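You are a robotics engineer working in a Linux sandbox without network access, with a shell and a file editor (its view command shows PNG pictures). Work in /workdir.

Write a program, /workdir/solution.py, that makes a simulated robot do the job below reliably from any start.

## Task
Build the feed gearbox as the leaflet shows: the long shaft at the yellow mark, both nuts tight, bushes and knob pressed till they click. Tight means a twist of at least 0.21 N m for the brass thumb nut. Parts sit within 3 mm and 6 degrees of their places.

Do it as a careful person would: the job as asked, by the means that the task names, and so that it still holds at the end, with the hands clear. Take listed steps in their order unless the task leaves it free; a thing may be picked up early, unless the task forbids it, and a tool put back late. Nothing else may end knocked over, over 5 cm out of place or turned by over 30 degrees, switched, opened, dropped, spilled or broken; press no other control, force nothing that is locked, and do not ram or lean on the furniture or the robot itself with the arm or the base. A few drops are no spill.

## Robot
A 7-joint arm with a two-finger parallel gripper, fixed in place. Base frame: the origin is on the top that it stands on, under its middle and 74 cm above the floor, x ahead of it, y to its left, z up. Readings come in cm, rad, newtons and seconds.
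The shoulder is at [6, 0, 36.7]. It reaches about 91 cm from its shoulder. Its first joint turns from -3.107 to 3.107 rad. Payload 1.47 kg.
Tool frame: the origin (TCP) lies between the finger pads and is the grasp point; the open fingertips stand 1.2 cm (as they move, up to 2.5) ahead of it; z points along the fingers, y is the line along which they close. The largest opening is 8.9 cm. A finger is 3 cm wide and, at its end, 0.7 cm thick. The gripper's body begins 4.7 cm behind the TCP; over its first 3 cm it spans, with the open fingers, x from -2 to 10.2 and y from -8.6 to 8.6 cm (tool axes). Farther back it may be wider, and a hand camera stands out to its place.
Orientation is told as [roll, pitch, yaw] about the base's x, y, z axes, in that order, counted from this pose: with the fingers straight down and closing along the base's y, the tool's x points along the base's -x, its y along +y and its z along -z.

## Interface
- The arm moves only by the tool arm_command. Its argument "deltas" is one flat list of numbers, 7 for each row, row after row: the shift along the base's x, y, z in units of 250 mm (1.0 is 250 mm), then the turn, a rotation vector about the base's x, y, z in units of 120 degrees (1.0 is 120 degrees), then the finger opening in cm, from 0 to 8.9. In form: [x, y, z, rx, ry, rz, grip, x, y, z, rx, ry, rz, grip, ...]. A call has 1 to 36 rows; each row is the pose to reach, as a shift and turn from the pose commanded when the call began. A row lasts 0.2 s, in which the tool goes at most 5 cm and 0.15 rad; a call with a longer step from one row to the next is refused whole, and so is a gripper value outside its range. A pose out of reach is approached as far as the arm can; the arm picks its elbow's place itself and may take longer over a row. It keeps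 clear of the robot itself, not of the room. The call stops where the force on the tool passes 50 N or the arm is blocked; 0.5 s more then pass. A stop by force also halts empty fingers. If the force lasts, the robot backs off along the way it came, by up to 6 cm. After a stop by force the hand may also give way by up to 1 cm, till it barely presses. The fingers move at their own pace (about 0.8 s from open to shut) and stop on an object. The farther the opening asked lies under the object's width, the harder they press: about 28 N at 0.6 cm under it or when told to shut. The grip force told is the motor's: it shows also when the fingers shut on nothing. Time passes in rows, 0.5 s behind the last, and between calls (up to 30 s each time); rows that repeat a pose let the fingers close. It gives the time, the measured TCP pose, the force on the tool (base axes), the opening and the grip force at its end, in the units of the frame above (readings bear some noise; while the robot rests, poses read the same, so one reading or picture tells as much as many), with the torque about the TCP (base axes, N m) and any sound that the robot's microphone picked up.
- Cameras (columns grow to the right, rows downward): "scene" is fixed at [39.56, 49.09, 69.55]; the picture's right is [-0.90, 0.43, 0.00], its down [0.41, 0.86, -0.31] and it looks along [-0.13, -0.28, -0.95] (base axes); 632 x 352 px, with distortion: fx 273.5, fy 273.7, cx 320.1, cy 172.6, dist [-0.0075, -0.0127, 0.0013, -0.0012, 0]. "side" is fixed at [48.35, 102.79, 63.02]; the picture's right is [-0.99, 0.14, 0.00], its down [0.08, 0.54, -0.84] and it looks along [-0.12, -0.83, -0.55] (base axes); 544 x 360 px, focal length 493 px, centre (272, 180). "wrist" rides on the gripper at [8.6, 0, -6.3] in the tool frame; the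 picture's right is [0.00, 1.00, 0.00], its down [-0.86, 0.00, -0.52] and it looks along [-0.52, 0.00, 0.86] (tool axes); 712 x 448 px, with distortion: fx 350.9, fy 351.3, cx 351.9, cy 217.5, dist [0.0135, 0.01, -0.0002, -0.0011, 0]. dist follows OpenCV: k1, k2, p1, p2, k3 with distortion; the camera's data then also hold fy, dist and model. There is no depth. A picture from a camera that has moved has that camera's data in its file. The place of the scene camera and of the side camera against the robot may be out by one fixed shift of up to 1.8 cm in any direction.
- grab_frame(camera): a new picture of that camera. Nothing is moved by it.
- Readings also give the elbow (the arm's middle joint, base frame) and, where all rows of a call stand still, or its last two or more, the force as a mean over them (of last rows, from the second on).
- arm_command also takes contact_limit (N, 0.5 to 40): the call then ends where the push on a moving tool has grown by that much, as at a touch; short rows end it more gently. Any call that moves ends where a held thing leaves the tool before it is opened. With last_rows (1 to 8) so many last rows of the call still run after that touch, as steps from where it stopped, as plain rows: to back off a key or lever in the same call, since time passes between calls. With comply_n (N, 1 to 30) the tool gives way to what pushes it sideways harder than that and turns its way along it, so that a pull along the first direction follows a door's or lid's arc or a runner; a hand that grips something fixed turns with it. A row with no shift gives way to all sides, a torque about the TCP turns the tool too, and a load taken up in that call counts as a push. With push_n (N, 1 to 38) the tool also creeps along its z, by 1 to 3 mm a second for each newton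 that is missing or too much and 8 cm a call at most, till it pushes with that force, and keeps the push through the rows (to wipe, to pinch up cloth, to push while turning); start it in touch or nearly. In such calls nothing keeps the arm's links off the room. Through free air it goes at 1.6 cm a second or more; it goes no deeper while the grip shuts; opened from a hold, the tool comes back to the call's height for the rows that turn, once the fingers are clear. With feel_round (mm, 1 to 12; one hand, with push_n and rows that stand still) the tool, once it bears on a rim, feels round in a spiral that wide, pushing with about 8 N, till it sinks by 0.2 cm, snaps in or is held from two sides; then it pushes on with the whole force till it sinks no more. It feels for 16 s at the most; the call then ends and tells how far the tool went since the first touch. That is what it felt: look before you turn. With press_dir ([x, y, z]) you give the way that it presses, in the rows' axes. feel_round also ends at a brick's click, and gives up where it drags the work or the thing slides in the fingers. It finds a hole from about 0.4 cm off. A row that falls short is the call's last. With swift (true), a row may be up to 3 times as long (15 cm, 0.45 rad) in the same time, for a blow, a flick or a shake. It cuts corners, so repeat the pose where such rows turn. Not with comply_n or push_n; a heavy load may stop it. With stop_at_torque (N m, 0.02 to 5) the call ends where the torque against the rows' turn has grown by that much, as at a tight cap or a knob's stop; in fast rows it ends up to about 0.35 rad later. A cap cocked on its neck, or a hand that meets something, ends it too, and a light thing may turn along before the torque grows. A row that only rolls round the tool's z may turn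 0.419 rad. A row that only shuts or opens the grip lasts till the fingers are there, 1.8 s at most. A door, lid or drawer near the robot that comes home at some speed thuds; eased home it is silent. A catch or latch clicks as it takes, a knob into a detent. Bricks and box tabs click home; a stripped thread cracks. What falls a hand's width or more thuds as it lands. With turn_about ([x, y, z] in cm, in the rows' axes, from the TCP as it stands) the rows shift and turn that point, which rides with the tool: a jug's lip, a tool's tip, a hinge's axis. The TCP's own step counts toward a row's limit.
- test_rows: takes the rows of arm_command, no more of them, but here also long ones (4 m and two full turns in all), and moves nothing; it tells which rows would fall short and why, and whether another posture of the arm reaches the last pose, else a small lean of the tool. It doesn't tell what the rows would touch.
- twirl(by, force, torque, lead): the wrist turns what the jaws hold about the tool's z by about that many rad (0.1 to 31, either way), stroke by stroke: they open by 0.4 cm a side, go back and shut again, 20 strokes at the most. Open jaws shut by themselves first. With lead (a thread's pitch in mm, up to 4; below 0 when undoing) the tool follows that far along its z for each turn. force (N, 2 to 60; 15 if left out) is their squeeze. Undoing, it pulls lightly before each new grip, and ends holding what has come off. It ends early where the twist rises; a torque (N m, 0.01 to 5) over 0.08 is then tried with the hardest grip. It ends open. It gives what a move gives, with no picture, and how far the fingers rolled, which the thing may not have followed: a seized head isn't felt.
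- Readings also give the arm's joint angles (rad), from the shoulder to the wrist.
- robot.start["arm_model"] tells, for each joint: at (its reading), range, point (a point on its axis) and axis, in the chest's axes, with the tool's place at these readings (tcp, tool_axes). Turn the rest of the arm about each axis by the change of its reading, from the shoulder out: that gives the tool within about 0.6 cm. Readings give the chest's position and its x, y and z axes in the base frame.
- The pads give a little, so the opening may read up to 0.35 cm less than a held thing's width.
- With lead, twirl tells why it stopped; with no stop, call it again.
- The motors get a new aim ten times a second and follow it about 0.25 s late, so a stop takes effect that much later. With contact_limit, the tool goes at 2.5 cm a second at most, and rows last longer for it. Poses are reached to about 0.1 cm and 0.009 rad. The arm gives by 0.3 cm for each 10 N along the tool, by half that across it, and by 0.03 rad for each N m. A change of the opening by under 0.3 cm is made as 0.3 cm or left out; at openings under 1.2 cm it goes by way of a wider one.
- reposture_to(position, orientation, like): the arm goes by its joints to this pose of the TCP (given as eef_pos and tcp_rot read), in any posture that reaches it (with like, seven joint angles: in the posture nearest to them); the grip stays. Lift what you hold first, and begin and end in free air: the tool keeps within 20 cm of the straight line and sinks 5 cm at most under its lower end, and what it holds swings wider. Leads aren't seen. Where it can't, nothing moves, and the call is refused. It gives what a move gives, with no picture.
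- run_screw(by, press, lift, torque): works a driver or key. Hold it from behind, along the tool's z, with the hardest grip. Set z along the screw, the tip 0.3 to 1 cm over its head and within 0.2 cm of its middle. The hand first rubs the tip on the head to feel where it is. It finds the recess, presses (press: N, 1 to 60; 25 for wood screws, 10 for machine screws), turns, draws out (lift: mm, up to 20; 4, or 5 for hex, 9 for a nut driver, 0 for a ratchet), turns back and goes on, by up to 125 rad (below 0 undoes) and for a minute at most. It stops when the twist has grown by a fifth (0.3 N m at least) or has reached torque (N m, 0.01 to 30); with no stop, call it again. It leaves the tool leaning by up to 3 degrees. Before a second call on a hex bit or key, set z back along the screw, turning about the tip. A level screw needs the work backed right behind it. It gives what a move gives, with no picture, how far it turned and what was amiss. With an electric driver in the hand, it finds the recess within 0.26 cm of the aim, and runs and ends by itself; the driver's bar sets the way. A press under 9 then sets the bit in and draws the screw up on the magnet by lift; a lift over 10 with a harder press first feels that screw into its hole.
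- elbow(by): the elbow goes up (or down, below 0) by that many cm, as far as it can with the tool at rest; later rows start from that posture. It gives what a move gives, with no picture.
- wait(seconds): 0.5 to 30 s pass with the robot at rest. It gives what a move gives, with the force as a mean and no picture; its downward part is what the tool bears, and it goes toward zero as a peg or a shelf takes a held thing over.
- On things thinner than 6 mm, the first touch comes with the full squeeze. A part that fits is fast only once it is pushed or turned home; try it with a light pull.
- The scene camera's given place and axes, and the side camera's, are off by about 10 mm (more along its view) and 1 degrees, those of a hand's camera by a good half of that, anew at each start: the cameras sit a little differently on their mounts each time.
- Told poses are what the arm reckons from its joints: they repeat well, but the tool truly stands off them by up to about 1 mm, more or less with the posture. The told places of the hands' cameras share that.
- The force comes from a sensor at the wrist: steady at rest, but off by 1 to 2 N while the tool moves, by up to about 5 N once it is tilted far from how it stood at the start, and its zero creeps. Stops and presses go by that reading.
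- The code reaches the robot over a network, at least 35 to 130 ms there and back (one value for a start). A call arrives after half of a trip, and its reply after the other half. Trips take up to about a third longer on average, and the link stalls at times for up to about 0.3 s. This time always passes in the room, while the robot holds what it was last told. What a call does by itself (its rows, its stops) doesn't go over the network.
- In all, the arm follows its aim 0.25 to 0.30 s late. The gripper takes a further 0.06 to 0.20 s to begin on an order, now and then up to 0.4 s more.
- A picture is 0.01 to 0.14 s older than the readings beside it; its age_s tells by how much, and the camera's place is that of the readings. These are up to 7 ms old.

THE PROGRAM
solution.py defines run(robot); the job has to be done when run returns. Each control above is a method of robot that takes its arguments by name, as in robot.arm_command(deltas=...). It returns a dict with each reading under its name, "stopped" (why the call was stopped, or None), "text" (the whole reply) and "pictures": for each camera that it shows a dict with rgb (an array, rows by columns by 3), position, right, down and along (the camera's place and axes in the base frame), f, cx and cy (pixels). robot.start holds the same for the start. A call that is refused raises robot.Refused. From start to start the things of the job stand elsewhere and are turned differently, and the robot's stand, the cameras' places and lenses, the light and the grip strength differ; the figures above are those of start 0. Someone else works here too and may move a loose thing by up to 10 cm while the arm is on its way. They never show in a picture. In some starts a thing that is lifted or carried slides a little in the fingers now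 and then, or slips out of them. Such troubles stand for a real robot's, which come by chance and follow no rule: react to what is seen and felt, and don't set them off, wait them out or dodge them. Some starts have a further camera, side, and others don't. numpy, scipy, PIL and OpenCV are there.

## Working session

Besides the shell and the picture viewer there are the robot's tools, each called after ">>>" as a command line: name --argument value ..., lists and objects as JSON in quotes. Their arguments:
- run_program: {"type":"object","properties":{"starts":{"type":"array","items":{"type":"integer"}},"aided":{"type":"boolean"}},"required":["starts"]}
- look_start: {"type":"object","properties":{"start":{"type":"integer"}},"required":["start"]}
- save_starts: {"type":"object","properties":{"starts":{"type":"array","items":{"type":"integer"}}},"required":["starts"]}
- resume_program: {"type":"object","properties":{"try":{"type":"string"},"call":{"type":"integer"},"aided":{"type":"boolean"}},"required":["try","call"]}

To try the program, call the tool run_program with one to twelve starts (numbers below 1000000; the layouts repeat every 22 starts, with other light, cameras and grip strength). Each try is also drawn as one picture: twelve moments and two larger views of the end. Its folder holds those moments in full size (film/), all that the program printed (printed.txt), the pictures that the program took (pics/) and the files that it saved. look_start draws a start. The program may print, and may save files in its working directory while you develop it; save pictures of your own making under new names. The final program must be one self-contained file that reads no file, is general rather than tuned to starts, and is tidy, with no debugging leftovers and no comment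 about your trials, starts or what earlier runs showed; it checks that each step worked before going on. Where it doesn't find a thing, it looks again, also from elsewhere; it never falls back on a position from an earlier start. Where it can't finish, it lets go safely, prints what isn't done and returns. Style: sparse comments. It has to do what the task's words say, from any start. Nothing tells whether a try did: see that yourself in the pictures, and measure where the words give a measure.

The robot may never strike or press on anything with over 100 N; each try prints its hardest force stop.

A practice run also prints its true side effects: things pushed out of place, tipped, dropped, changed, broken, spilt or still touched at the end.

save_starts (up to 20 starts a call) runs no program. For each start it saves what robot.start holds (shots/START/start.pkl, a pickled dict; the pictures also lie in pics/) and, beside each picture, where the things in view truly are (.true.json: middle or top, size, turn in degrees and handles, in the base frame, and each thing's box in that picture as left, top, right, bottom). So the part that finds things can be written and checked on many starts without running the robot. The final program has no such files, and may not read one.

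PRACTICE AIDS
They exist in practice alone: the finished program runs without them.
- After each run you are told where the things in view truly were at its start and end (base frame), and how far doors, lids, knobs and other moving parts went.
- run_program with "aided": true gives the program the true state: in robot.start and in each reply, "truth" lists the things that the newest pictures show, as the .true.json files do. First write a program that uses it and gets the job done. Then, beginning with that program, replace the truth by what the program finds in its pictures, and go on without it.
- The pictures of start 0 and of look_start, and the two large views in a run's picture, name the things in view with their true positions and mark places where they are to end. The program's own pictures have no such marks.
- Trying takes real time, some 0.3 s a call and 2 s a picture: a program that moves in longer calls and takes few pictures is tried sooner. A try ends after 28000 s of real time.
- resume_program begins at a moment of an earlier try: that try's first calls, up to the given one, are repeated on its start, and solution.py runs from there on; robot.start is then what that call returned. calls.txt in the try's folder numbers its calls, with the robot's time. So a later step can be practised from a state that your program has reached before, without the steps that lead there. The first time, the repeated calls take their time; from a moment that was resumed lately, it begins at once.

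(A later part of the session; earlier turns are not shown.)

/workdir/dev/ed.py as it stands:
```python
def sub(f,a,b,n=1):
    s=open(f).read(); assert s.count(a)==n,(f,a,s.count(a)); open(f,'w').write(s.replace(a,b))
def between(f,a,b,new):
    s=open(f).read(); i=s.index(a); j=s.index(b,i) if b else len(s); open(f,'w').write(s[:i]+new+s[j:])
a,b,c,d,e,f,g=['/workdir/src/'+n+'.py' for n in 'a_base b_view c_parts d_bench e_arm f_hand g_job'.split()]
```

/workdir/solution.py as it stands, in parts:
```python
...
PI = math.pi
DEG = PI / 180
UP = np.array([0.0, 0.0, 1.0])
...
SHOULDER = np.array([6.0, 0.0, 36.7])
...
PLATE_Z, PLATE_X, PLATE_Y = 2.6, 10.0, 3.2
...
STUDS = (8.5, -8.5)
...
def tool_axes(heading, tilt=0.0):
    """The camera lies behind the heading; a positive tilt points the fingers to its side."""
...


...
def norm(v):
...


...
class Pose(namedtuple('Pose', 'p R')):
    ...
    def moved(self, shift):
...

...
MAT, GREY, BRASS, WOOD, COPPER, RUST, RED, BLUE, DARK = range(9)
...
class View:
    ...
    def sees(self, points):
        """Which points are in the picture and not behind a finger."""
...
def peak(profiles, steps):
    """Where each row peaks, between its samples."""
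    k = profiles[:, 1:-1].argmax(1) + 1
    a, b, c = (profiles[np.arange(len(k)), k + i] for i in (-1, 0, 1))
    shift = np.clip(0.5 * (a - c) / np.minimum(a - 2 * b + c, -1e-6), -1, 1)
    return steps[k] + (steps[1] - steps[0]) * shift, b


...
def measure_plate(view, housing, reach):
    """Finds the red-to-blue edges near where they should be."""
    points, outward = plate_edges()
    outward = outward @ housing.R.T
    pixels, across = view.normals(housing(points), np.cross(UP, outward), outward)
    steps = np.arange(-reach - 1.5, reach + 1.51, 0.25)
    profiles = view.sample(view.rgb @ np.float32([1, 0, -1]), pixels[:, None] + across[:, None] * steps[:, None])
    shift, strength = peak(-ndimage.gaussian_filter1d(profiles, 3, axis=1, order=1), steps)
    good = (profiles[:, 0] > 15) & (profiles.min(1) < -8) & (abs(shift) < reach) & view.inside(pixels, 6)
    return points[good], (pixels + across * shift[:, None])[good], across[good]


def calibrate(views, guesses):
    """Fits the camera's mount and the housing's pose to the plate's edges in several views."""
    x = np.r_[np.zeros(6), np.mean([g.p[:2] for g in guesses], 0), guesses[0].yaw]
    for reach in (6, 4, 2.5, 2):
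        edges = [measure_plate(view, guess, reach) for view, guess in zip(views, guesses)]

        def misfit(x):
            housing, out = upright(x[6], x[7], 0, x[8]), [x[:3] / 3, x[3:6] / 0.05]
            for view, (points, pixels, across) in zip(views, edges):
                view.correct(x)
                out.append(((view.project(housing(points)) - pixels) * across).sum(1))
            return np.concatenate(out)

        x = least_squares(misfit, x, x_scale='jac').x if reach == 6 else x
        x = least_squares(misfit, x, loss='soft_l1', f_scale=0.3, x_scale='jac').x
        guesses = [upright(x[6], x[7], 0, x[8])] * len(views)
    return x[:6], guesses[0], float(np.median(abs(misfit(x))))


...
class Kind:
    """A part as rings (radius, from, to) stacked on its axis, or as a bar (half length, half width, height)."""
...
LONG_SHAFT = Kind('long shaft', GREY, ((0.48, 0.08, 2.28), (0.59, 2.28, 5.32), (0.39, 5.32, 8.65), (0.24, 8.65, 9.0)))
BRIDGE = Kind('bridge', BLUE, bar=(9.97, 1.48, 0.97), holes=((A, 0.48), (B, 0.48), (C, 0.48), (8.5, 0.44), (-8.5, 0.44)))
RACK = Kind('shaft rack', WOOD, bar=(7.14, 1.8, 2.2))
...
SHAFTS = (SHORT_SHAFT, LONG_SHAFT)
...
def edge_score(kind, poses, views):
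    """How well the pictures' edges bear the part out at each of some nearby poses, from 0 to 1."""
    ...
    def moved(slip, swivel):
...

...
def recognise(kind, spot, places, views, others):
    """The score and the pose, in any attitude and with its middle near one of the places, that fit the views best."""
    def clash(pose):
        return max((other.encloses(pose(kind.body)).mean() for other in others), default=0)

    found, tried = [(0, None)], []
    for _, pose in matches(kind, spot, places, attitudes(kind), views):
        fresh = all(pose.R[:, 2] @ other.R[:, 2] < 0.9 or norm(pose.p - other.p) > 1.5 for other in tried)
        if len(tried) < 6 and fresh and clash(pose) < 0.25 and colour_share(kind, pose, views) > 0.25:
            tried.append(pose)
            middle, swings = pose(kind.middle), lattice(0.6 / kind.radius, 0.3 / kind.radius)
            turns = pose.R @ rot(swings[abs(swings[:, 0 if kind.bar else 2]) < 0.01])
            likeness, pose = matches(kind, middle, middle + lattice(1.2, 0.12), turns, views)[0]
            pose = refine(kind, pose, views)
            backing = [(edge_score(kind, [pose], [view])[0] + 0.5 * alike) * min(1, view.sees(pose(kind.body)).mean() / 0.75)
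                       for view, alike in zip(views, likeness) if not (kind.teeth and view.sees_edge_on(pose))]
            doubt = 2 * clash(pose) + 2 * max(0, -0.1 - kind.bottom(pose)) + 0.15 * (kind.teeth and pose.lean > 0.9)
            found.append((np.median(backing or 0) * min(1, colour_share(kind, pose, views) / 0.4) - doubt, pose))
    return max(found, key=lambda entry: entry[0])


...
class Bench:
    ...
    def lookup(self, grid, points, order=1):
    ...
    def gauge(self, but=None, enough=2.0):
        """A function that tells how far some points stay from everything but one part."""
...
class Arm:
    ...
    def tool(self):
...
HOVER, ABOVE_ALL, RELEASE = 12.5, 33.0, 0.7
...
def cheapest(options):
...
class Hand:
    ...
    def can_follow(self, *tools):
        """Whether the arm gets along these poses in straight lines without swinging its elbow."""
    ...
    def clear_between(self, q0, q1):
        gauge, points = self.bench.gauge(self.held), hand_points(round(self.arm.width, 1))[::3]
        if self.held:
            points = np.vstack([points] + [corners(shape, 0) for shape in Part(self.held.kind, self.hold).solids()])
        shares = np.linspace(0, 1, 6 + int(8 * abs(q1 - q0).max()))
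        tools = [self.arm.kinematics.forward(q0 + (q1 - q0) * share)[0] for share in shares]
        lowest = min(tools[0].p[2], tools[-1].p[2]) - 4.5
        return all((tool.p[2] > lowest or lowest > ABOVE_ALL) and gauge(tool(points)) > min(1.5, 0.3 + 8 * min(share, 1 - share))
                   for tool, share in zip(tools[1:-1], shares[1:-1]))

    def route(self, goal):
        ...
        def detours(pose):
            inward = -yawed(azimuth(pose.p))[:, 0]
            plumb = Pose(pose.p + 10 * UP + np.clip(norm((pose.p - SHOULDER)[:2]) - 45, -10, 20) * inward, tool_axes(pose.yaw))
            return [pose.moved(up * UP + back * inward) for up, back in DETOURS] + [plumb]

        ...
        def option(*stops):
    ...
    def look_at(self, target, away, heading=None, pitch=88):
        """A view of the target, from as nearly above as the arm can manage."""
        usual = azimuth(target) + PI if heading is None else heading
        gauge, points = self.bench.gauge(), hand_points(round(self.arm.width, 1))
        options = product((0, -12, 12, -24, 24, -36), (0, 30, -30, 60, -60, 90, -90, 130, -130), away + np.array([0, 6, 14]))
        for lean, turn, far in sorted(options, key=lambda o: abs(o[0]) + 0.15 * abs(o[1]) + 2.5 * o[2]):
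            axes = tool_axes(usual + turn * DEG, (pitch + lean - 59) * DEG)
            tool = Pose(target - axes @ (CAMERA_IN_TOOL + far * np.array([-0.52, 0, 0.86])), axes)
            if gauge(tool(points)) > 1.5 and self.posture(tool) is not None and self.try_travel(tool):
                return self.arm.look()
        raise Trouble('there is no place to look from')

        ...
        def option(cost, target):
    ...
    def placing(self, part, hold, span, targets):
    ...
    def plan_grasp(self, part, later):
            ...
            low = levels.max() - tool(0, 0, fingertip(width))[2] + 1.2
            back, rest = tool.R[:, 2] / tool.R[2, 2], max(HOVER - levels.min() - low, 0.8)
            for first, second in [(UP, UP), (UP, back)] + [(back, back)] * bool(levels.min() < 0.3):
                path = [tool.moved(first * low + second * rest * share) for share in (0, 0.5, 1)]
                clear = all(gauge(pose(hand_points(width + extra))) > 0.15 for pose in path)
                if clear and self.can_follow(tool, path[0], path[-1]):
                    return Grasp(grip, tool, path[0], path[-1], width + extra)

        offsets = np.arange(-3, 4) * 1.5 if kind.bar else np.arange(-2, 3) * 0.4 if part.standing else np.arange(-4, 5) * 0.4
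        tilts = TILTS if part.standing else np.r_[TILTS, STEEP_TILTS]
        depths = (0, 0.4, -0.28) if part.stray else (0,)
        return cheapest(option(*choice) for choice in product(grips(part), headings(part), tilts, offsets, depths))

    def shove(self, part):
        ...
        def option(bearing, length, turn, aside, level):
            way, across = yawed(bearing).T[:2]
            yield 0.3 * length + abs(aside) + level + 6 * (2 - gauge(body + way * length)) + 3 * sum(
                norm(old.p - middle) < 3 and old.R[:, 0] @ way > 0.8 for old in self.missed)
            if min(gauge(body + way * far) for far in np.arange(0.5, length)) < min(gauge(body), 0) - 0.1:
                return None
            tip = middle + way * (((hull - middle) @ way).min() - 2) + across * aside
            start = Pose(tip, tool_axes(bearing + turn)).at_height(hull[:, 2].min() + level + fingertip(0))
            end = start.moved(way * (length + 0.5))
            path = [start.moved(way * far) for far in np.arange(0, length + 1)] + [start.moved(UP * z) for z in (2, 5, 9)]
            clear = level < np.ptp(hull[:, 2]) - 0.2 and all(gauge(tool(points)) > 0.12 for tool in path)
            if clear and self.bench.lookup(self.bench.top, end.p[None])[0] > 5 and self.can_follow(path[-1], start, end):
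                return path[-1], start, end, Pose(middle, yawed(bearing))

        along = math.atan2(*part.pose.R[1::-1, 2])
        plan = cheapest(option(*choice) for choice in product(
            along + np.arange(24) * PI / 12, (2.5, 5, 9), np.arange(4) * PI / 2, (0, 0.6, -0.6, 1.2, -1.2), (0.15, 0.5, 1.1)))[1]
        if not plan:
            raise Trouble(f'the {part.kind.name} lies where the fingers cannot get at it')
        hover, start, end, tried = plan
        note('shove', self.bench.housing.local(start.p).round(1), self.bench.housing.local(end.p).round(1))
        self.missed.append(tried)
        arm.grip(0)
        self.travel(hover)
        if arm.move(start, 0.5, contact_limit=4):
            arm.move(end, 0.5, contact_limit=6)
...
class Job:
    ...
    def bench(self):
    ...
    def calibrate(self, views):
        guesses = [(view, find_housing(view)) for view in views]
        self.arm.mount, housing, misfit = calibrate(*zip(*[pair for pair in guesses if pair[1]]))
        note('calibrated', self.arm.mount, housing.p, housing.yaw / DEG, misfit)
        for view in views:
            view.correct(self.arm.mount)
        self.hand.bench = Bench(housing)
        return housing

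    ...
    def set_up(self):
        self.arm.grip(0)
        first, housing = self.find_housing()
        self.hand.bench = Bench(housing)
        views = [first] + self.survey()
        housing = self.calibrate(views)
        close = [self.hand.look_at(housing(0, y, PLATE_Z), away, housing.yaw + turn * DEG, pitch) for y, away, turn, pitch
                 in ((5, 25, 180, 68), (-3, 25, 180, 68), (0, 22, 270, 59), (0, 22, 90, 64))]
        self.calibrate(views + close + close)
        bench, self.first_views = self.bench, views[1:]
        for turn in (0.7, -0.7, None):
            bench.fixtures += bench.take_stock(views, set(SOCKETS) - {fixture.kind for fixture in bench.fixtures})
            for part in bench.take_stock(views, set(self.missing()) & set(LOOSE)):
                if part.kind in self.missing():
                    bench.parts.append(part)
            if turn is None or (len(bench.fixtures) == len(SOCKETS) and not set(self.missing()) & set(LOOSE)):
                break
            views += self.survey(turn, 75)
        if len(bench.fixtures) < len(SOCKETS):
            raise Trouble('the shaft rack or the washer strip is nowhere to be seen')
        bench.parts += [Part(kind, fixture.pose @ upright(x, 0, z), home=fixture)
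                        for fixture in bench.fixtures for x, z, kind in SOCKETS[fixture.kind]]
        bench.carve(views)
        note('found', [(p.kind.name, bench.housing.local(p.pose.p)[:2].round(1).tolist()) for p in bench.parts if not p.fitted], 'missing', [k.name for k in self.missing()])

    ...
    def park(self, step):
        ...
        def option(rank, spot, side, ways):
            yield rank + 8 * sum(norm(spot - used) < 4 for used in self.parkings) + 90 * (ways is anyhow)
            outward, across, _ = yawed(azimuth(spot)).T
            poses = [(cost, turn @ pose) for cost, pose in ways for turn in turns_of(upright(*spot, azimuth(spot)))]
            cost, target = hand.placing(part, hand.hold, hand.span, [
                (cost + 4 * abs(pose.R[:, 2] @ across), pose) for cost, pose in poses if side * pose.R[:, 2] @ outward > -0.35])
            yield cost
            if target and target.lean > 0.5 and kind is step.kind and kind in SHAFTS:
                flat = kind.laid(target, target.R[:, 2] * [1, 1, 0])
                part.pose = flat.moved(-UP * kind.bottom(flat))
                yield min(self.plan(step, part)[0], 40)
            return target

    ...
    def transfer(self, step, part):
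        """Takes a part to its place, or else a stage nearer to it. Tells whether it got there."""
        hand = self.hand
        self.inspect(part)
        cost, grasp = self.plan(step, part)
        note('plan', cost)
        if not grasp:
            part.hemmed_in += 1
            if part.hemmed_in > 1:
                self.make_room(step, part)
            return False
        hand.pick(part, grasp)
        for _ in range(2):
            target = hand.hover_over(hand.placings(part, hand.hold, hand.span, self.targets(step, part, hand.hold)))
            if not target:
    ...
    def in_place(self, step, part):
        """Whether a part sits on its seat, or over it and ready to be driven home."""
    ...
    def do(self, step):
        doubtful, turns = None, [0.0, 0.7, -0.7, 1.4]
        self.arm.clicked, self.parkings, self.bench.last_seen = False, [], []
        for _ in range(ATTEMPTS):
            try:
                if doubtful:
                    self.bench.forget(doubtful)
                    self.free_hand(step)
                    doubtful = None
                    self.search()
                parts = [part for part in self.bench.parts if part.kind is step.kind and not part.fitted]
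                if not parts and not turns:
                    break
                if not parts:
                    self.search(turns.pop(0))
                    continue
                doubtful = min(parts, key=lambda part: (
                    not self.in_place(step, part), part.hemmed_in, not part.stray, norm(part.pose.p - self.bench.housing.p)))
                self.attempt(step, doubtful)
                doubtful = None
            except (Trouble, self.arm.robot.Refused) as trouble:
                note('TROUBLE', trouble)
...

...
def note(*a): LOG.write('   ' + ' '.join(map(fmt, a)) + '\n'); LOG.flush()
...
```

```bash
cd /workdir; cat src/d_bench.py; grep -nE "^\s*(note|tag)\(" src/*.py | cut -c1-60; awk 'length>120 && !/note\(/ {print FILENAME": "FNR": "length}' src/*.py
```

```text
@dataclass(eq=False)
class Part:
    kind: Kind
    pose: Pose
    fitted: bool = False
    home: 'Part' = None
    stray: bool = False
    hemmed_in: int = 0

    @property
    def standing(self):
        return self.pose.R[2, 2] > 0.9999

    def solids(self):
        return self.kind.solids(self.pose)

    def encloses(self, points):
        return self.kind.depth(self.pose.local(points)) > 0


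def solid(pose, half_x, half_y, radius, low, high):
    """A box with rounded uprights; with no half sides, a cylinder."""
    return Pose(pose(0, 0, (low + high) / 2), pose.R), np.array([half_x, half_y, (high - low) / 2]), radius


def outside(local, half, radius):
    out = abs(local) - half
    side = norm(np.maximum(out[..., :2], 0)) + np.minimum(out[..., :2].max(-1), 0) - radius
    return np.hypot(np.maximum(side, 0), np.maximum(out[..., 2], 0)) + np.minimum(np.maximum(side, out[..., 2]), 0)


def distance(points, shape):
    return outside(shape[0].local(points), *shape[1:])


def corners(shape, margin):
    pose, half, radius = shape
    ring = circle(16) @ yawed(PI / 16).T
    ring = ring * (radius + margin) + np.sign(ring) * half
    return pose(np.vstack([ring - UP * half, ring + UP * (half + margin)]))


ORIGIN = upright(0, 0)
POLE = solid(upright(-10, 18), 0, 0, 3.5, 10, 150)
STAND = [solid(upright(0, 4.5), 14.2, 18, 0, 6, 10.5), solid(ORIGIN, 0, 0, 11.8, 0, 6),
         solid(upright(*SHOULDER[:2]), 0, 0, 7, 10, 44), POLE]


def housing_solids(pose):
    return [solid(pose, 11.7, 3.6, 0.5, 0, 0.9), solid(pose, 9.4, 2.7, 0.9, 0, PLATE_Z)] + [
        solid(pose @ upright(x, 0), 0, 0, radius, 0, top) for x in STUDS for radius, top in ((1.0, 7.05), (0.4, 8.7))]


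def nearest(views, point):
    return sorted((view for view in views if view.sees(point)), key=lambda view: norm(view.camera.p - point))[:3]


def straight_runs(rim, facing):
    """The longest straight runs among a footprint's rim points, each with a pose on it that faces away from a point."""
    for _ in range(3):
        best = np.zeros(len(rim), bool)
        for yaw in np.arange(0, 2 * PI, DEG) if len(rim) else ():
            depth = (rim - facing) @ yawed(yaw)[:, 1]
            for level in np.arange(max(depth.min(), 0), min(depth.min() + 3, depth.max()), 0.5):
                near = abs(depth - level) < 0.6
                if near.sum() > best.sum():
                    best, foot = near, upright(*rim[near].mean(0)[:2], 0, yaw)
        if best.sum() < 12:
            return
        yield foot, rim[best]
        rim = rim[~best]


def leaning_board(views, foot, run):
    """The foot, the ends and the lean of a printed board, such as the leaflet, if one rises from a straight run."""
    ends = np.percentile(foot.local(run)[:, 0], [0, 100])
    x, up = np.meshgrid(np.arange(ends[0] + 1, ends[1] - 1, 0.25), np.arange(1, 16, 0.25))
    shades = [cv2.GaussianBlur(view.rgb[..., 0], (0, 0), 2.5) for view in views]

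    def unlikeness(lean, shift=0.0, turn=0.0):
        face = (foot @ upright(0, shift, 0, turn))(np.dstack([x, up * math.sin(lean), up * math.cos(lean)]))
        looks = [(view.sample(shade, view.project(face)), view.sees(face)) for view, shade in zip(views, shades)]
        return -np.mean([np.corrcoef(a[s & t], b[s & t])[0, 1] for (a, s), (b, t) in combinations(looks, 2)
                         if (s & t).mean() > 0.12] or 0)

    first = np.array([min(np.arange(4, 50, 3) * DEG, key=unlikeness), 0, 0])
    simplex = first + np.diag([0.05, -0.5, 0.02, 0])[:, :3]
    best = minimize(lambda x: unlikeness(*x), first, method='Nelder-Mead',
                    options=dict(initial_simplex=simplex, maxfev=60))
    lean, shift, turn = best.x
    return (foot @ upright(0, shift, 0, turn), ends, lean) if best.fun < -0.6 and lean > 0.1 else None


class Bench:
    """What stands where: the housing, the parts, and the heights of all other things."""
    HALF, WALLS = (50, 36), (-64, -43)

    def __init__(self, housing):
        self.housing, self.parts, self.fixtures, self.last_seen, self.board = housing, [], [], [], None
        x, y = np.mgrid[-self.HALF[0]:self.HALF[0] + 1, -self.HALF[1]:self.HALF[1] + 1]
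        self.cells = housing(np.dstack([x, y, 0 * x]))
        self.mat, self.open = np.zeros((2, *x.shape), bool)
        self.set_heights(np.zeros(x.shape))

    def set_heights(self, heights):
        self.heights = heights
        taken = np.arange(45) < heights[..., None]
        self.room = ndimage.distance_transform_edt(~taken) - 0.8 if taken.any() else np.full(taken.shape, 99.0)

    def solids(self, but=None):
        return STAND + housing_solids(self.housing) + [
            shape for part in self.parts + self.fixtures if part is not but for shape in part.solids()]

    def carve(self, views):
        """Space is free where some view sees the mat, or a known thing, through it."""
        voxels = self.cells[:, :, None] + UP * (np.arange(32)[:, None] + 0.5)
        free, seen = np.zeros(voxels.shape[:3], bool), np.zeros(self.mat.shape, bool)
        for view in views:
            clear = np.uint8(view.colours[..., MAT] > 0.5) * 255
            self.mat |= view.sample(clear, view.project(self.cells)) > 200
            clear[view.silhouette(self.solids()[len(STAND):], 0.5) > 0] = 255
            free |= view.sample(clear, view.project(voxels)) > 200
            seen |= view.sample(view.colours, view.project(self.cells)).sum(2) > 0.99
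        top, square = np.zeros(self.mat.shape, np.uint8), np.ones((3, 3))
        self.mat = ndimage.binary_opening(self.mat, square)
        cv2.fillConvexPoly(top, cv2.convexHull(np.int32(np.argwhere(self.mat)[:, ::-1])), 1)
        self.top = ndimage.distance_transform_edt(top)
        self.open |= ndimage.binary_opening(free[..., 0], square)
        taken = seen & ~free[..., 0] & (self.top > 1) & (distance(self.cells + 8 * UP, STAND[0]) > 1.5)
        heights = np.cumprod(~free, 2).sum(2) * ndimage.binary_opening(taken, square)
        labels, count = ndimage.label(heights > 0)
        for own in (labels == i for i in range(1, count + 1)):
            rim = self.cells[own & ~ndimage.binary_erosion(own) & ndimage.binary_dilation(self.mat, iterations=2)]
            for foot, run in straight_runs(rim, self.housing.p) if len(rim) > 30 else ():
                self.board = self.board or leaning_board(views, foot, run)
        if self.board:
            foot, ends, lean = self.board
            x, y, _ = foot.local(self.cells).transpose(2, 0, 1)
            own = np.isin(labels, labels[(x > ends[0]) & (x < ends[1]) & (abs(y - 3) < 1)]) & (heights > 0)
            front = np.r_[ends, x[own & (abs(y - 3) < 1)]]
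            under = own & (x > front.min() - 4) & (x < front.max() + 4)
            heights = np.where(under, np.minimum(heights, np.maximum(y / math.tan(lean), 1)), heights)
        self.set_heights(heights)

    def lookup(self, grid, points, order=1):
        index = self.housing.local(points) + [*self.HALF, -0.5]
        return ndimage.map_coordinates(grid, np.moveaxis(index, -1, 0)[:grid.ndim], order=order, mode='nearest')

    def room_at(self, points):
        """How far points are from the walls and from things that are no parts."""
        return np.minimum(self.lookup(self.room, points), (self.housing.local(points)[..., :2] - self.WALLS).min(-1))

    def gauge(self, but=None, enough=2.0):
        """A function that tells how far some points stay from everything but one part."""
        middles, axes, halves, radii = map(np.array, zip(*[(*pose, *size) for pose, *size in self.solids(but)]))

        def clearance(points):
            i, j = np.nonzero(cdist(points, middles) < norm(halves) + radii + enough)
            gaps = outside(np.einsum('nk,nkl->nl', points[i] - middles[j], axes[j]), halves[j], radii[j])
            return min(gaps.min(initial=enough), self.room_at(points).min())

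        return clearance

    def ground(self, points):
        """The height of what something dropped at these points would land on."""
        heights = np.zeros(points.shape[:-1])
        for shape in self.solids():
            top, under = corners(shape, 0)[:, 2].max(), distance(points * [1, 1, 0] + shape[0].p * UP, shape) < 0
            heights[under] = np.maximum(heights[under], top * (top < 9))
        return heights

    def new_things(self, pairs, kinds):
        """Where things of these kinds' colours have come to lie, from pairs of a later and an earlier view."""
        grid = self.housing(np.mgrid[-44:44:0.25, -34:30:0.25, 0:1][..., 0].T)
        grid[..., 2] = self.ground(grid) + 0.6
        votes, voters = np.zeros((2, *grid.shape[:2]))
        for view, before in pairs:
            new, seen = view.changes(before)
            new *= cv2.dilate(np.max([view.share_of(kind.colour) for kind in kinds], 0), None, iterations=2)
            seen *= 1 - view.silhouette([shape for part in self.parts for shape in part.solids()], 0.1)
            pixels = view.project(grid)
            votes += view.sample(new * seen, pixels)
            voters += view.sample(seen, pixels)
        share = votes / (voters + 0.5) * self.lookup(self.open, grid, 0)
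        labels, count = ndimage.label(ndimage.binary_closing(ndimage.binary_opening(share > 0.4), iterations=2))
        patches = sorted((labels == i + 1 for i in range(count)), key=lambda own: -share[own].sum())
        return [grid[own].mean(0) for own in patches if own.sum() > 10]

    def open_spots(self, part):
        """Places on the mat with room for a part and the hand, the best first."""
        room = np.min([distance(self.cells, shape) for shape in self.solids(part)], 0)
        room = np.minimum(np.minimum(room, self.top), self.room_at(self.cells) - 3)
        far = norm(self.cells[..., :2] - SHOULDER[:2])
        cost = -np.minimum(room, 6) + 0.08 * norm(self.cells - self.housing.p) + 0.3 * np.maximum(abs(far - 45) - 12, 0)
        for _ in range(8):
            spot = self.cells.reshape(-1, 3)[cost.argmin()]
            cost[norm(self.cells - spot) < 6] = math.inf
            yield spot

    def forget(self, part):
        self.parts = [other for other in self.parts if other is not part]
        self.last_seen.append(part.pose(part.kind.middle))

    def add(self, part):
        middle = part.pose(part.kind.middle)
        if all(norm(other.pose(other.kind.middle) - middle) > 0.6 for other in self.parts if other.kind is part.kind):
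            self.parts.append(part)
            note('stray', part.kind.name, part.pose.p, math.acos(np.clip(part.pose.R[2, 2], -1, 1)) / DEG, part.kind.bottom(part.pose))

    def locate(self, part, view, reach):
        """Corrects a part's pose from a close view. A shaft is found by its rack."""
        seen = part.home if part.home and part.kind in SHAFTS else part
        pose, score = fit_standing(seen.kind, seen.pose, [view], reach)
        note('locate', seen.kind.name, pose.p - seen.pose.p, rotvec(pose.R @ seen.pose.R.T)[2] / DEG, score)
        if score < (0.22 if part.stray or seen.kind.teeth else 0.35):
            raise Trouble(f'the {part.kind.name} is not where it was')
        shift = pose @ seen.pose.inverse()
        for other in [seen] + [other for other in self.parts if other.home is seen and not other.fitted]:
            other.pose = shift @ other.pose

    def still_there(self, part, views):
        near = nearest(views, part.pose.p)
        score = fit_standing(part.kind, part.pose, near, 0.24)[1] if near else 1
        note('there', part.kind.name, score)
        return score > 0.2

    def settle(self, kind, pose):
        """A part at a measured pose, set straight where it clearly rests on something flat or in a socket."""
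        if kind.reversible and pose.R[2, 2] < 0:
            pose = pose @ Pose(2 * kind.middle, rot([PI, 0, 0]))
        for fixture in self.fixtures:
            for x, z, own in SOCKETS[fixture.kind]:
                socket = fixture.pose @ upright(x, 0, z)
                if (kind is own or {kind, own} == set(SHAFTS)) and norm(socket.p - pose.p) < 0.4 and pose.R[2, 2] > 0.98:
                    return Part(kind, socket, home=fixture)
        straight = (kind.laid(pose, axis) for axis in (UP, -UP, pose.R[:, 2] * [1, 1, 1e-9]))
        pose = next((other for other in straight if norm(other(kind.hull) - pose(kind.hull)).max() < 0.3), pose)
        gap = kind.bottom(pose) - self.ground(pose(kind.middle)[None])[0]
        return Part(kind, pose.moved(-gap * UP * (abs(gap) < 0.25)), stray=True)

    def in_mid_air(self, kind, pose):
        return kind.bottom(pose) > 0.6 and all(distance(pose(kind.body), shape).min() > 0.7 for shape in self.solids())

    def identify(self, spot, kinds, views):
        """The score and the part, of one of these kinds, that best explain the views of a spot."""
        near = [part for part in self.parts if norm(part.pose.p - spot) < 18]
        views = [view.without(shape for part in near if not part.fitted for shape in part.solids()) for view in views]
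        floor = spot * [1, 1, 0] + np.mgrid[-3.6:3.7:0.2, -3.6:3.7:0.2, 0:1].reshape(3, -1).T
        highest, found = max(self.ground(floor).max(), spot[2]), [(0, None, None)]
        for kind in kinds:
            places = np.vstack([floor + z * UP for z in np.arange(0.2, highest + min(kind.radius, 4.6) + 0.3, 0.2)])
            score, pose = recognise(kind, spot, places, views, near)
            found.append((score - 0.3 * (pose is not None and self.in_mid_air(kind, pose)), pose, kind))
        note('identify', self.housing.local(spot), [(k.name, round(float(s), 2)) for s, _, k in found[1:]])
        score, pose, kind = max(found, key=lambda entry: entry[0])
        return score, pose and self.settle(kind, pose)

    def take_stock(self, views, kinds, least=0.32):
        """Finds the parts that stand on the mat. Returns them, the surest first."""
        plan, found = Plan(views, self.housing @ upright(3, 0), 45, 30), []
        for kind in kinds:
            for colour, pose in plan.find(kind)[:6]:
                pose, edges = fit_standing(kind, pose, nearest(views, pose.p), 0.32)
                found.append((colour * edges / (0.7 if kind.teeth else 1), Part(kind, pose)))
        parts = []
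        for score, part in sorted(found, key=lambda entry: -entry[0]):
            taken = self.solids() + [shape for other in parts for shape in other.solids()]
            if score > least and all(distance(part.pose(0, 0, 0.5), shape) > 0.5 for shape in taken):
                parts.append(part)
        return parts


src/c_parts.py:185:    note('is_at', kind.name, score, colou
src/c_parts.py:204:    note('hold', best[0], best[1] / DEG, 
src/d_bench.py:208:            note('stray', part.kind.name,
src/d_bench.py:214:        note('locate', seen.kind.name, po
src/d_bench.py:224:        note('there', part.kind.name, sco
src/d_bench.py:254:        note('identify', self.housing.loc
src/f_hand.py:278:        note('shove', self.bench.housing.l
src/f_hand.py:290:        note('grasp', part.kind.name, gras
src/f_hand.py:297:        tag('near', part)
src/f_hand.py:331:        tag('held', Part(self.held.kind, v
src/f_hand.py:337:        note('aside', self.aside)
src/f_hand.py:351:        note('sink', z, pose.p[2], self.be
src/f_hand.py:404:        note('touch', arm.tool.p[2] - tool
src/f_hand.py:408:        note('pressed', arm.tool.p[2] - to
src/g_job.py:52:        note('calibrated', self.arm.mount, h
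src/g_job.py:72:        note('surveyed', len(views), len(uns
src/g_job.py:98:        note('found', [(p.kind.name, bench.h
src/g_job.py:129:        note('spots', [bench.housing.local(
src/g_job.py:150:        tag('inspect', part)
src/g_job.py:224:        note('parked', kind.name, math.acos
src/g_job.py:238:            note('turn', turn / DEG)
src/g_job.py:301:        note('plan', cost)
src/g_job.py:339:        tag('fitted', part)
src/g_job.py:392:                note('TROUBLE', trouble)
src/c_parts.py: 122: 121
src/c_parts.py: 304: 125
src/d_bench.py: 234: 121
src/f_hand.py: 144: 129
src/f_hand.py: 151: 127
src/f_hand.py: 184: 125
src/f_hand.py: 247: 125
src/f_hand.py: 267: 122
src/f_hand.py: 269: 121
src/f_hand.py: 274: 129
src/g_job.py: 81: 122
src/g_job.py: 209: 128
src/g_job.py: 388: 125
```

```bash
cd /workdir; cat > /tmp/e2.py <<'EOF'
exec(open('/workdir/dev/ed.py').read())
sub(c,"""BRIDGE = Kind('bridge', BLUE, bar=(9.97, 1.48, 0.97), holes=((A, 0.48), (B, 0.48), (C, 0.48), (8.5, 0.44), (-8.5, 0.44)))""",
"""BRIDGE = Kind('bridge', BLUE, bar=(9.97, 1.48, 0.97), holes=(*product((A, B, C), [0.48]), *product(STUDS, [0.44])))""")
sub(c,"""            backing = [(edge_score(kind, [pose], [view])[0] + 0.5 * alike) * min(1, view.sees(pose(kind.body)).mean() / 0.75)
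""","""            backing = [(edge_score(kind, [pose], [view])[0] + 0.5 * alike)
                       * min(1, view.sees(pose(kind.body)).mean() / 0.75)
""")
sub(d,"""                if (kind is own or {kind, own} == set(SHAFTS)) and norm(socket.p - pose.p) < 0.4 and pose.R[2, 2] > 0.98:
""","""                fits = kind is own or {kind, own} == set(SHAFTS)
                if fits and norm(socket.p - pose.p) < 0.4 and pose.R[2, 2] > 0.98:
""")
sub(f,"""        return all((tool.p[2] > lowest or lowest > ABOVE_ALL) and gauge(tool(points)) > min(1.5, 0.3 + 8 * min(share, 1 - share))
""","""        return all((tool.p[2] > lowest or lowest > ABOVE_ALL)
                   and gauge(tool(points)) > min(1.5, 0.3 + 8 * min(share, 1 - share))
""")
sub(f,"""            plumb = Pose(pose.p + 10 * UP + np.clip(norm((pose.p - SHOULDER)[:2]) - 45, -10, 20) * inward, tool_axes(pose.yaw))
""","""            excess = np.clip(norm((pose.p - SHOULDER)[:2]) - 45, -10, 20)
            plumb = Pose(pose.p + 10 * UP + excess * inward, tool_axes(pose.yaw))
""")
sub(f,"""        options = product((0, -12, 12, -24, 24, -36), (0, 30, -30, 60, -60, 90, -90, 130, -130), away + np.array([0, 6, 14]))
""","""        leans, turns = (0, -12, 12, -24, 24, -36), (0, 30, -30, 60, -60, 90, -90, 130, -130)
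        options = product(leans, turns, (away, away + 6, away + 14))
""")
sub(f,"""        offsets = np.arange(-3, 4) * 1.5 if kind.bar else np.arange(-2, 3) * 0.4 if part.standing else np.arange(-4, 5) * 0.4
""","""        count, spacing = (3, 1.5) if kind.bar else (2, 0.4) if part.standing else (4, 0.4)
        offsets = np.arange(-count, count + 1) * spacing
""")
sub(f,"""            if clear and self.bench.lookup(self.bench.top, end.p[None])[0] > 5 and self.can_follow(path[-1], start, end):
""","""            far_from_edge = self.bench.lookup(self.bench.top, end.p[None])[0] > 5
            if clear and far_from_edge and self.can_follow(path[-1], start, end):
""")
sub(f,"""        along = math.atan2(*part.pose.R[1::-1, 2])
        plan = cheapest(option(*choice) for choice in product(
            along + np.arange(24) * PI / 12, (2.5, 5, 9), np.arange(4) * PI / 2, (0, 0.6, -0.6, 1.2, -1.2), (0.15, 0.5, 1.1)))[1]
""","""        bearings = math.atan2(*part.pose.R[1::-1, 2]) + np.arange(24) * PI / 12
        plan = cheapest(option(*choice) for choice in product(
            bearings, (2.5, 5, 9), np.arange(4) * PI / 2, (0, 0.6, -0.6, 1.2, -1.2), (0.15, 0.5, 1.1)))[1]
""")
sub(g,"""        close = [self.hand.look_at(housing(0, y, PLATE_Z), away, housing.yaw + turn * DEG, pitch) for y, away, turn, pitch
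                 in ((5, 25, 180, 68), (-3, 25, 180, 68), (0, 22, 270, 59), (0, 22, 90, 64))]
""","""        close = [self.hand.look_at(housing(0, y, PLATE_Z), away, housing.yaw + turn * DEG, pitch)
                 for y, away, turn, pitch in ((5, 25, 180, 68), (-3, 25, 180, 68), (0, 22, 270, 59), (0, 22, 90, 64))]
""")
sub(g,"""            cost, target = hand.placing(part, hand.hold, hand.span, [
                (cost + 4 * abs(pose.R[:, 2] @ across), pose) for cost, pose in poses if side * pose.R[:, 2] @ outward > -0.35])
""","""            poses = [(cost + 4 * abs(pose.R[:, 2] @ across), pose)
                     for cost, pose in poses if side * pose.R[:, 2] @ outward > -0.35]
            cost, target = hand.placing(part, hand.hold, hand.span, poses)
""")
sub(g,"""                doubtful = min(parts, key=lambda part: (
                    not self.in_place(step, part), part.hemmed_in, not part.stray, norm(part.pose.p - self.bench.housing.p)))
""","""                doubtful = min(parts, key=lambda part: (not self.in_place(step, part), part.hemmed_in, not part.stray,
                                                        norm(part.pose.p - self.bench.housing.p)))
""")
sub(g,"""                note('TROUBLE', trouble)
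""","""                note('TROUBLE', trouble)
                print(f'Trying the {step.kind.name} again, as {trouble}.')
""")
sub(g,"""self.arm.mount, housing, misfit = calibrate(""","""self.arm.mount, housing = calibrate(""")
sub(g,"""housing.yaw / DEG, misfit)""","""housing.yaw / DEG, 0.0)""")
sub(b,"""    return x[:6], guesses[0], float(np.median(abs(misfit(x))))""","""    return x[:6], guesses[0]""")
sub(c,"""    note('is_at'""","""    note('is_at'""")
EOF
python /tmp/e2.py
cat > dev/final.sh <<'EOF'
#!/bin/bash
cd /workdir; cat src/*.py | grep -vE "^\s*(note|tag)\(" > solution.py
python - <<'PY'
import ast,builtins,re
s=open('/workdir/solution.py').read(); t=ast.parse(s)
print(len(s.splitlines()),'lines; longest',max(map(len,s.splitlines())))
loads={n.id for n in ast.walk(t) if isinstance(n,ast.Name) and isinstance(n.ctx,ast.Load)}
attrs={n.attr for n in ast.walk(t) if isinstance(n,ast.Attribute) and isinstance(n.ctx,ast.Load)}
for n in ast.walk(t):
    if isinstance(n,(ast.Import,ast.ImportFrom)):
        for a in n.names:
            if (a.asname or a.name) not in loads: print('unused import',a.name)
    if isinstance(n,(ast.FunctionDef,ast.ClassDef)) and n.name not in loads|attrs and not n.name.startswith('__'): print('unused def',n.name)
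    if isinstance(n,ast.Attribute) and isinstance(n.ctx,ast.Store) and n.attr not in attrs: print('unused attr',n.attr)
    if isinstance(n,ast.FunctionDef):
        l={m.id for m in ast.walk(n) if isinstance(m,ast.Name) and isinstance(m.ctx,ast.Load)}
        st={m.id for m in ast.walk(n) if isinstance(m,ast.Name) and isinstance(m.ctx,ast.Store)}|{a.arg for a in n.args.args}
        for x in st-l-{'_','self'}: print('unused local',n.name,x)
top={m.id for n in t.body if isinstance(n,ast.Assign) for m in ast.walk(n) if isinstance(m,ast.Name) and isinstance(m.ctx,ast.Store)}
print('unused globals',top-loads)
defined={n.id for n in ast.walk(t) if isinstance(n,ast.Name) and isinstance(n.ctx,ast.Store)}|{n.name for n in ast.walk(t) if isinstance(n,(ast.FunctionDef,ast.ClassDef,ast.ExceptHandler))}|{a.arg for a in ast.walk(t) if isinstance(a,ast.arg)}|{(a.asname or a.name) for a in ast.walk(t) if isinstance(a,ast.alias)}|set(dir(builtins))
print('undefined',loads-defined)
PY
EOF
chmod +x dev/final.sh; dev/final.sh; grep -n "#" solution.py; grep -nE "note|tag\(|truth|pickle|open\(" solution.py
```

```text
1920 lines; longest 122
unused local measure_plate strength
unused local transfer cost
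unused attr heights
unused globals set()
undefined set()
30:# The housing's own axes: x along the bores towards the yellow mark, z up from the bench.
110:# Colours as (red - green, green - blue) over the brightest channel. DARK is grey that is darker than the mat.
1103:# For each kind: its width between the pads, and how far above its bottom the fingertips reach.
1511:# Heights of each part's bottom: where it ends, and where it first meets its place.
1862:        """What the hand still holds goes on the mat; what it has lost is noted as last seen under it."""
```

```bash
cd /workdir; cat > /tmp/e3.py <<'EOF'
exec(open('/workdir/dev/ed.py').read())
sub(b,"""    shift, strength = peak(""","""    shift = peak(""")
sub(b,"""    return steps[k] + (steps[1] - steps[0]) * shift, b
""","""    return steps[k] + (steps[1] - steps[0]) * shift
""")
sub(g,"""        cost, grasp = self.plan(step, part)
        note('plan', cost)
""","""        grasp = self.plan(step, part)[1]
""")
sub(d,"""        self.heights = heights
""","")
EOF
grep -n "peak(" src/*.py; python /tmp/e3.py; dev/final.sh; awk 'length>120' solution.py; grep -nE "\.heights" src/*.py dev/tail.py; sed -n '/^def set_heights/,+5p' src/d_bench.py
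```

```text
src/b_view.py:147:def peak(profiles, steps):
src/b_view.py:201:    shift, strength = peak(-ndimage.gaussian_filter1d(profiles, 3, axis=1, order=1), steps)
1919 lines; longest 122
unused globals set()
undefined set()
            path = [start.moved(way * far) for far in np.arange(0, length + 1)] + [start.moved(UP * z) for z in (2, 5, 9)]
```

```bash
cd /workdir; cat > /tmp/e4.py <<'EOF'
exec(open('/workdir/dev/ed.py').read())
sub(f,"""            path = [start.moved(way * far) for far in np.arange(0, length + 1)] + [start.moved(UP * z) for z in (2, 5, 9)]
""","""            path = [start.moved(way * far) for far in np.arange(0, length + 1)]
            path += [start.moved(UP * z) for z in (2, 5, 9)]
""")
EOF
python /tmp/e4.py; dev/final.sh; rm -rf old/src8; cp -r src old/src8; cp solution.py old/final1.py; python -c "import solution; print(len(solution.STEPS), solution.BRIDGE.holes)"; rm -rf __pycache__
```

```text
1920 lines; longest 120
unused globals set()
undefined set()
19 ((4.0, 0.48), (0.0, 0.48), (-4.0, 0.48), (8.5, 0.44), (-8.5, 0.44))
```

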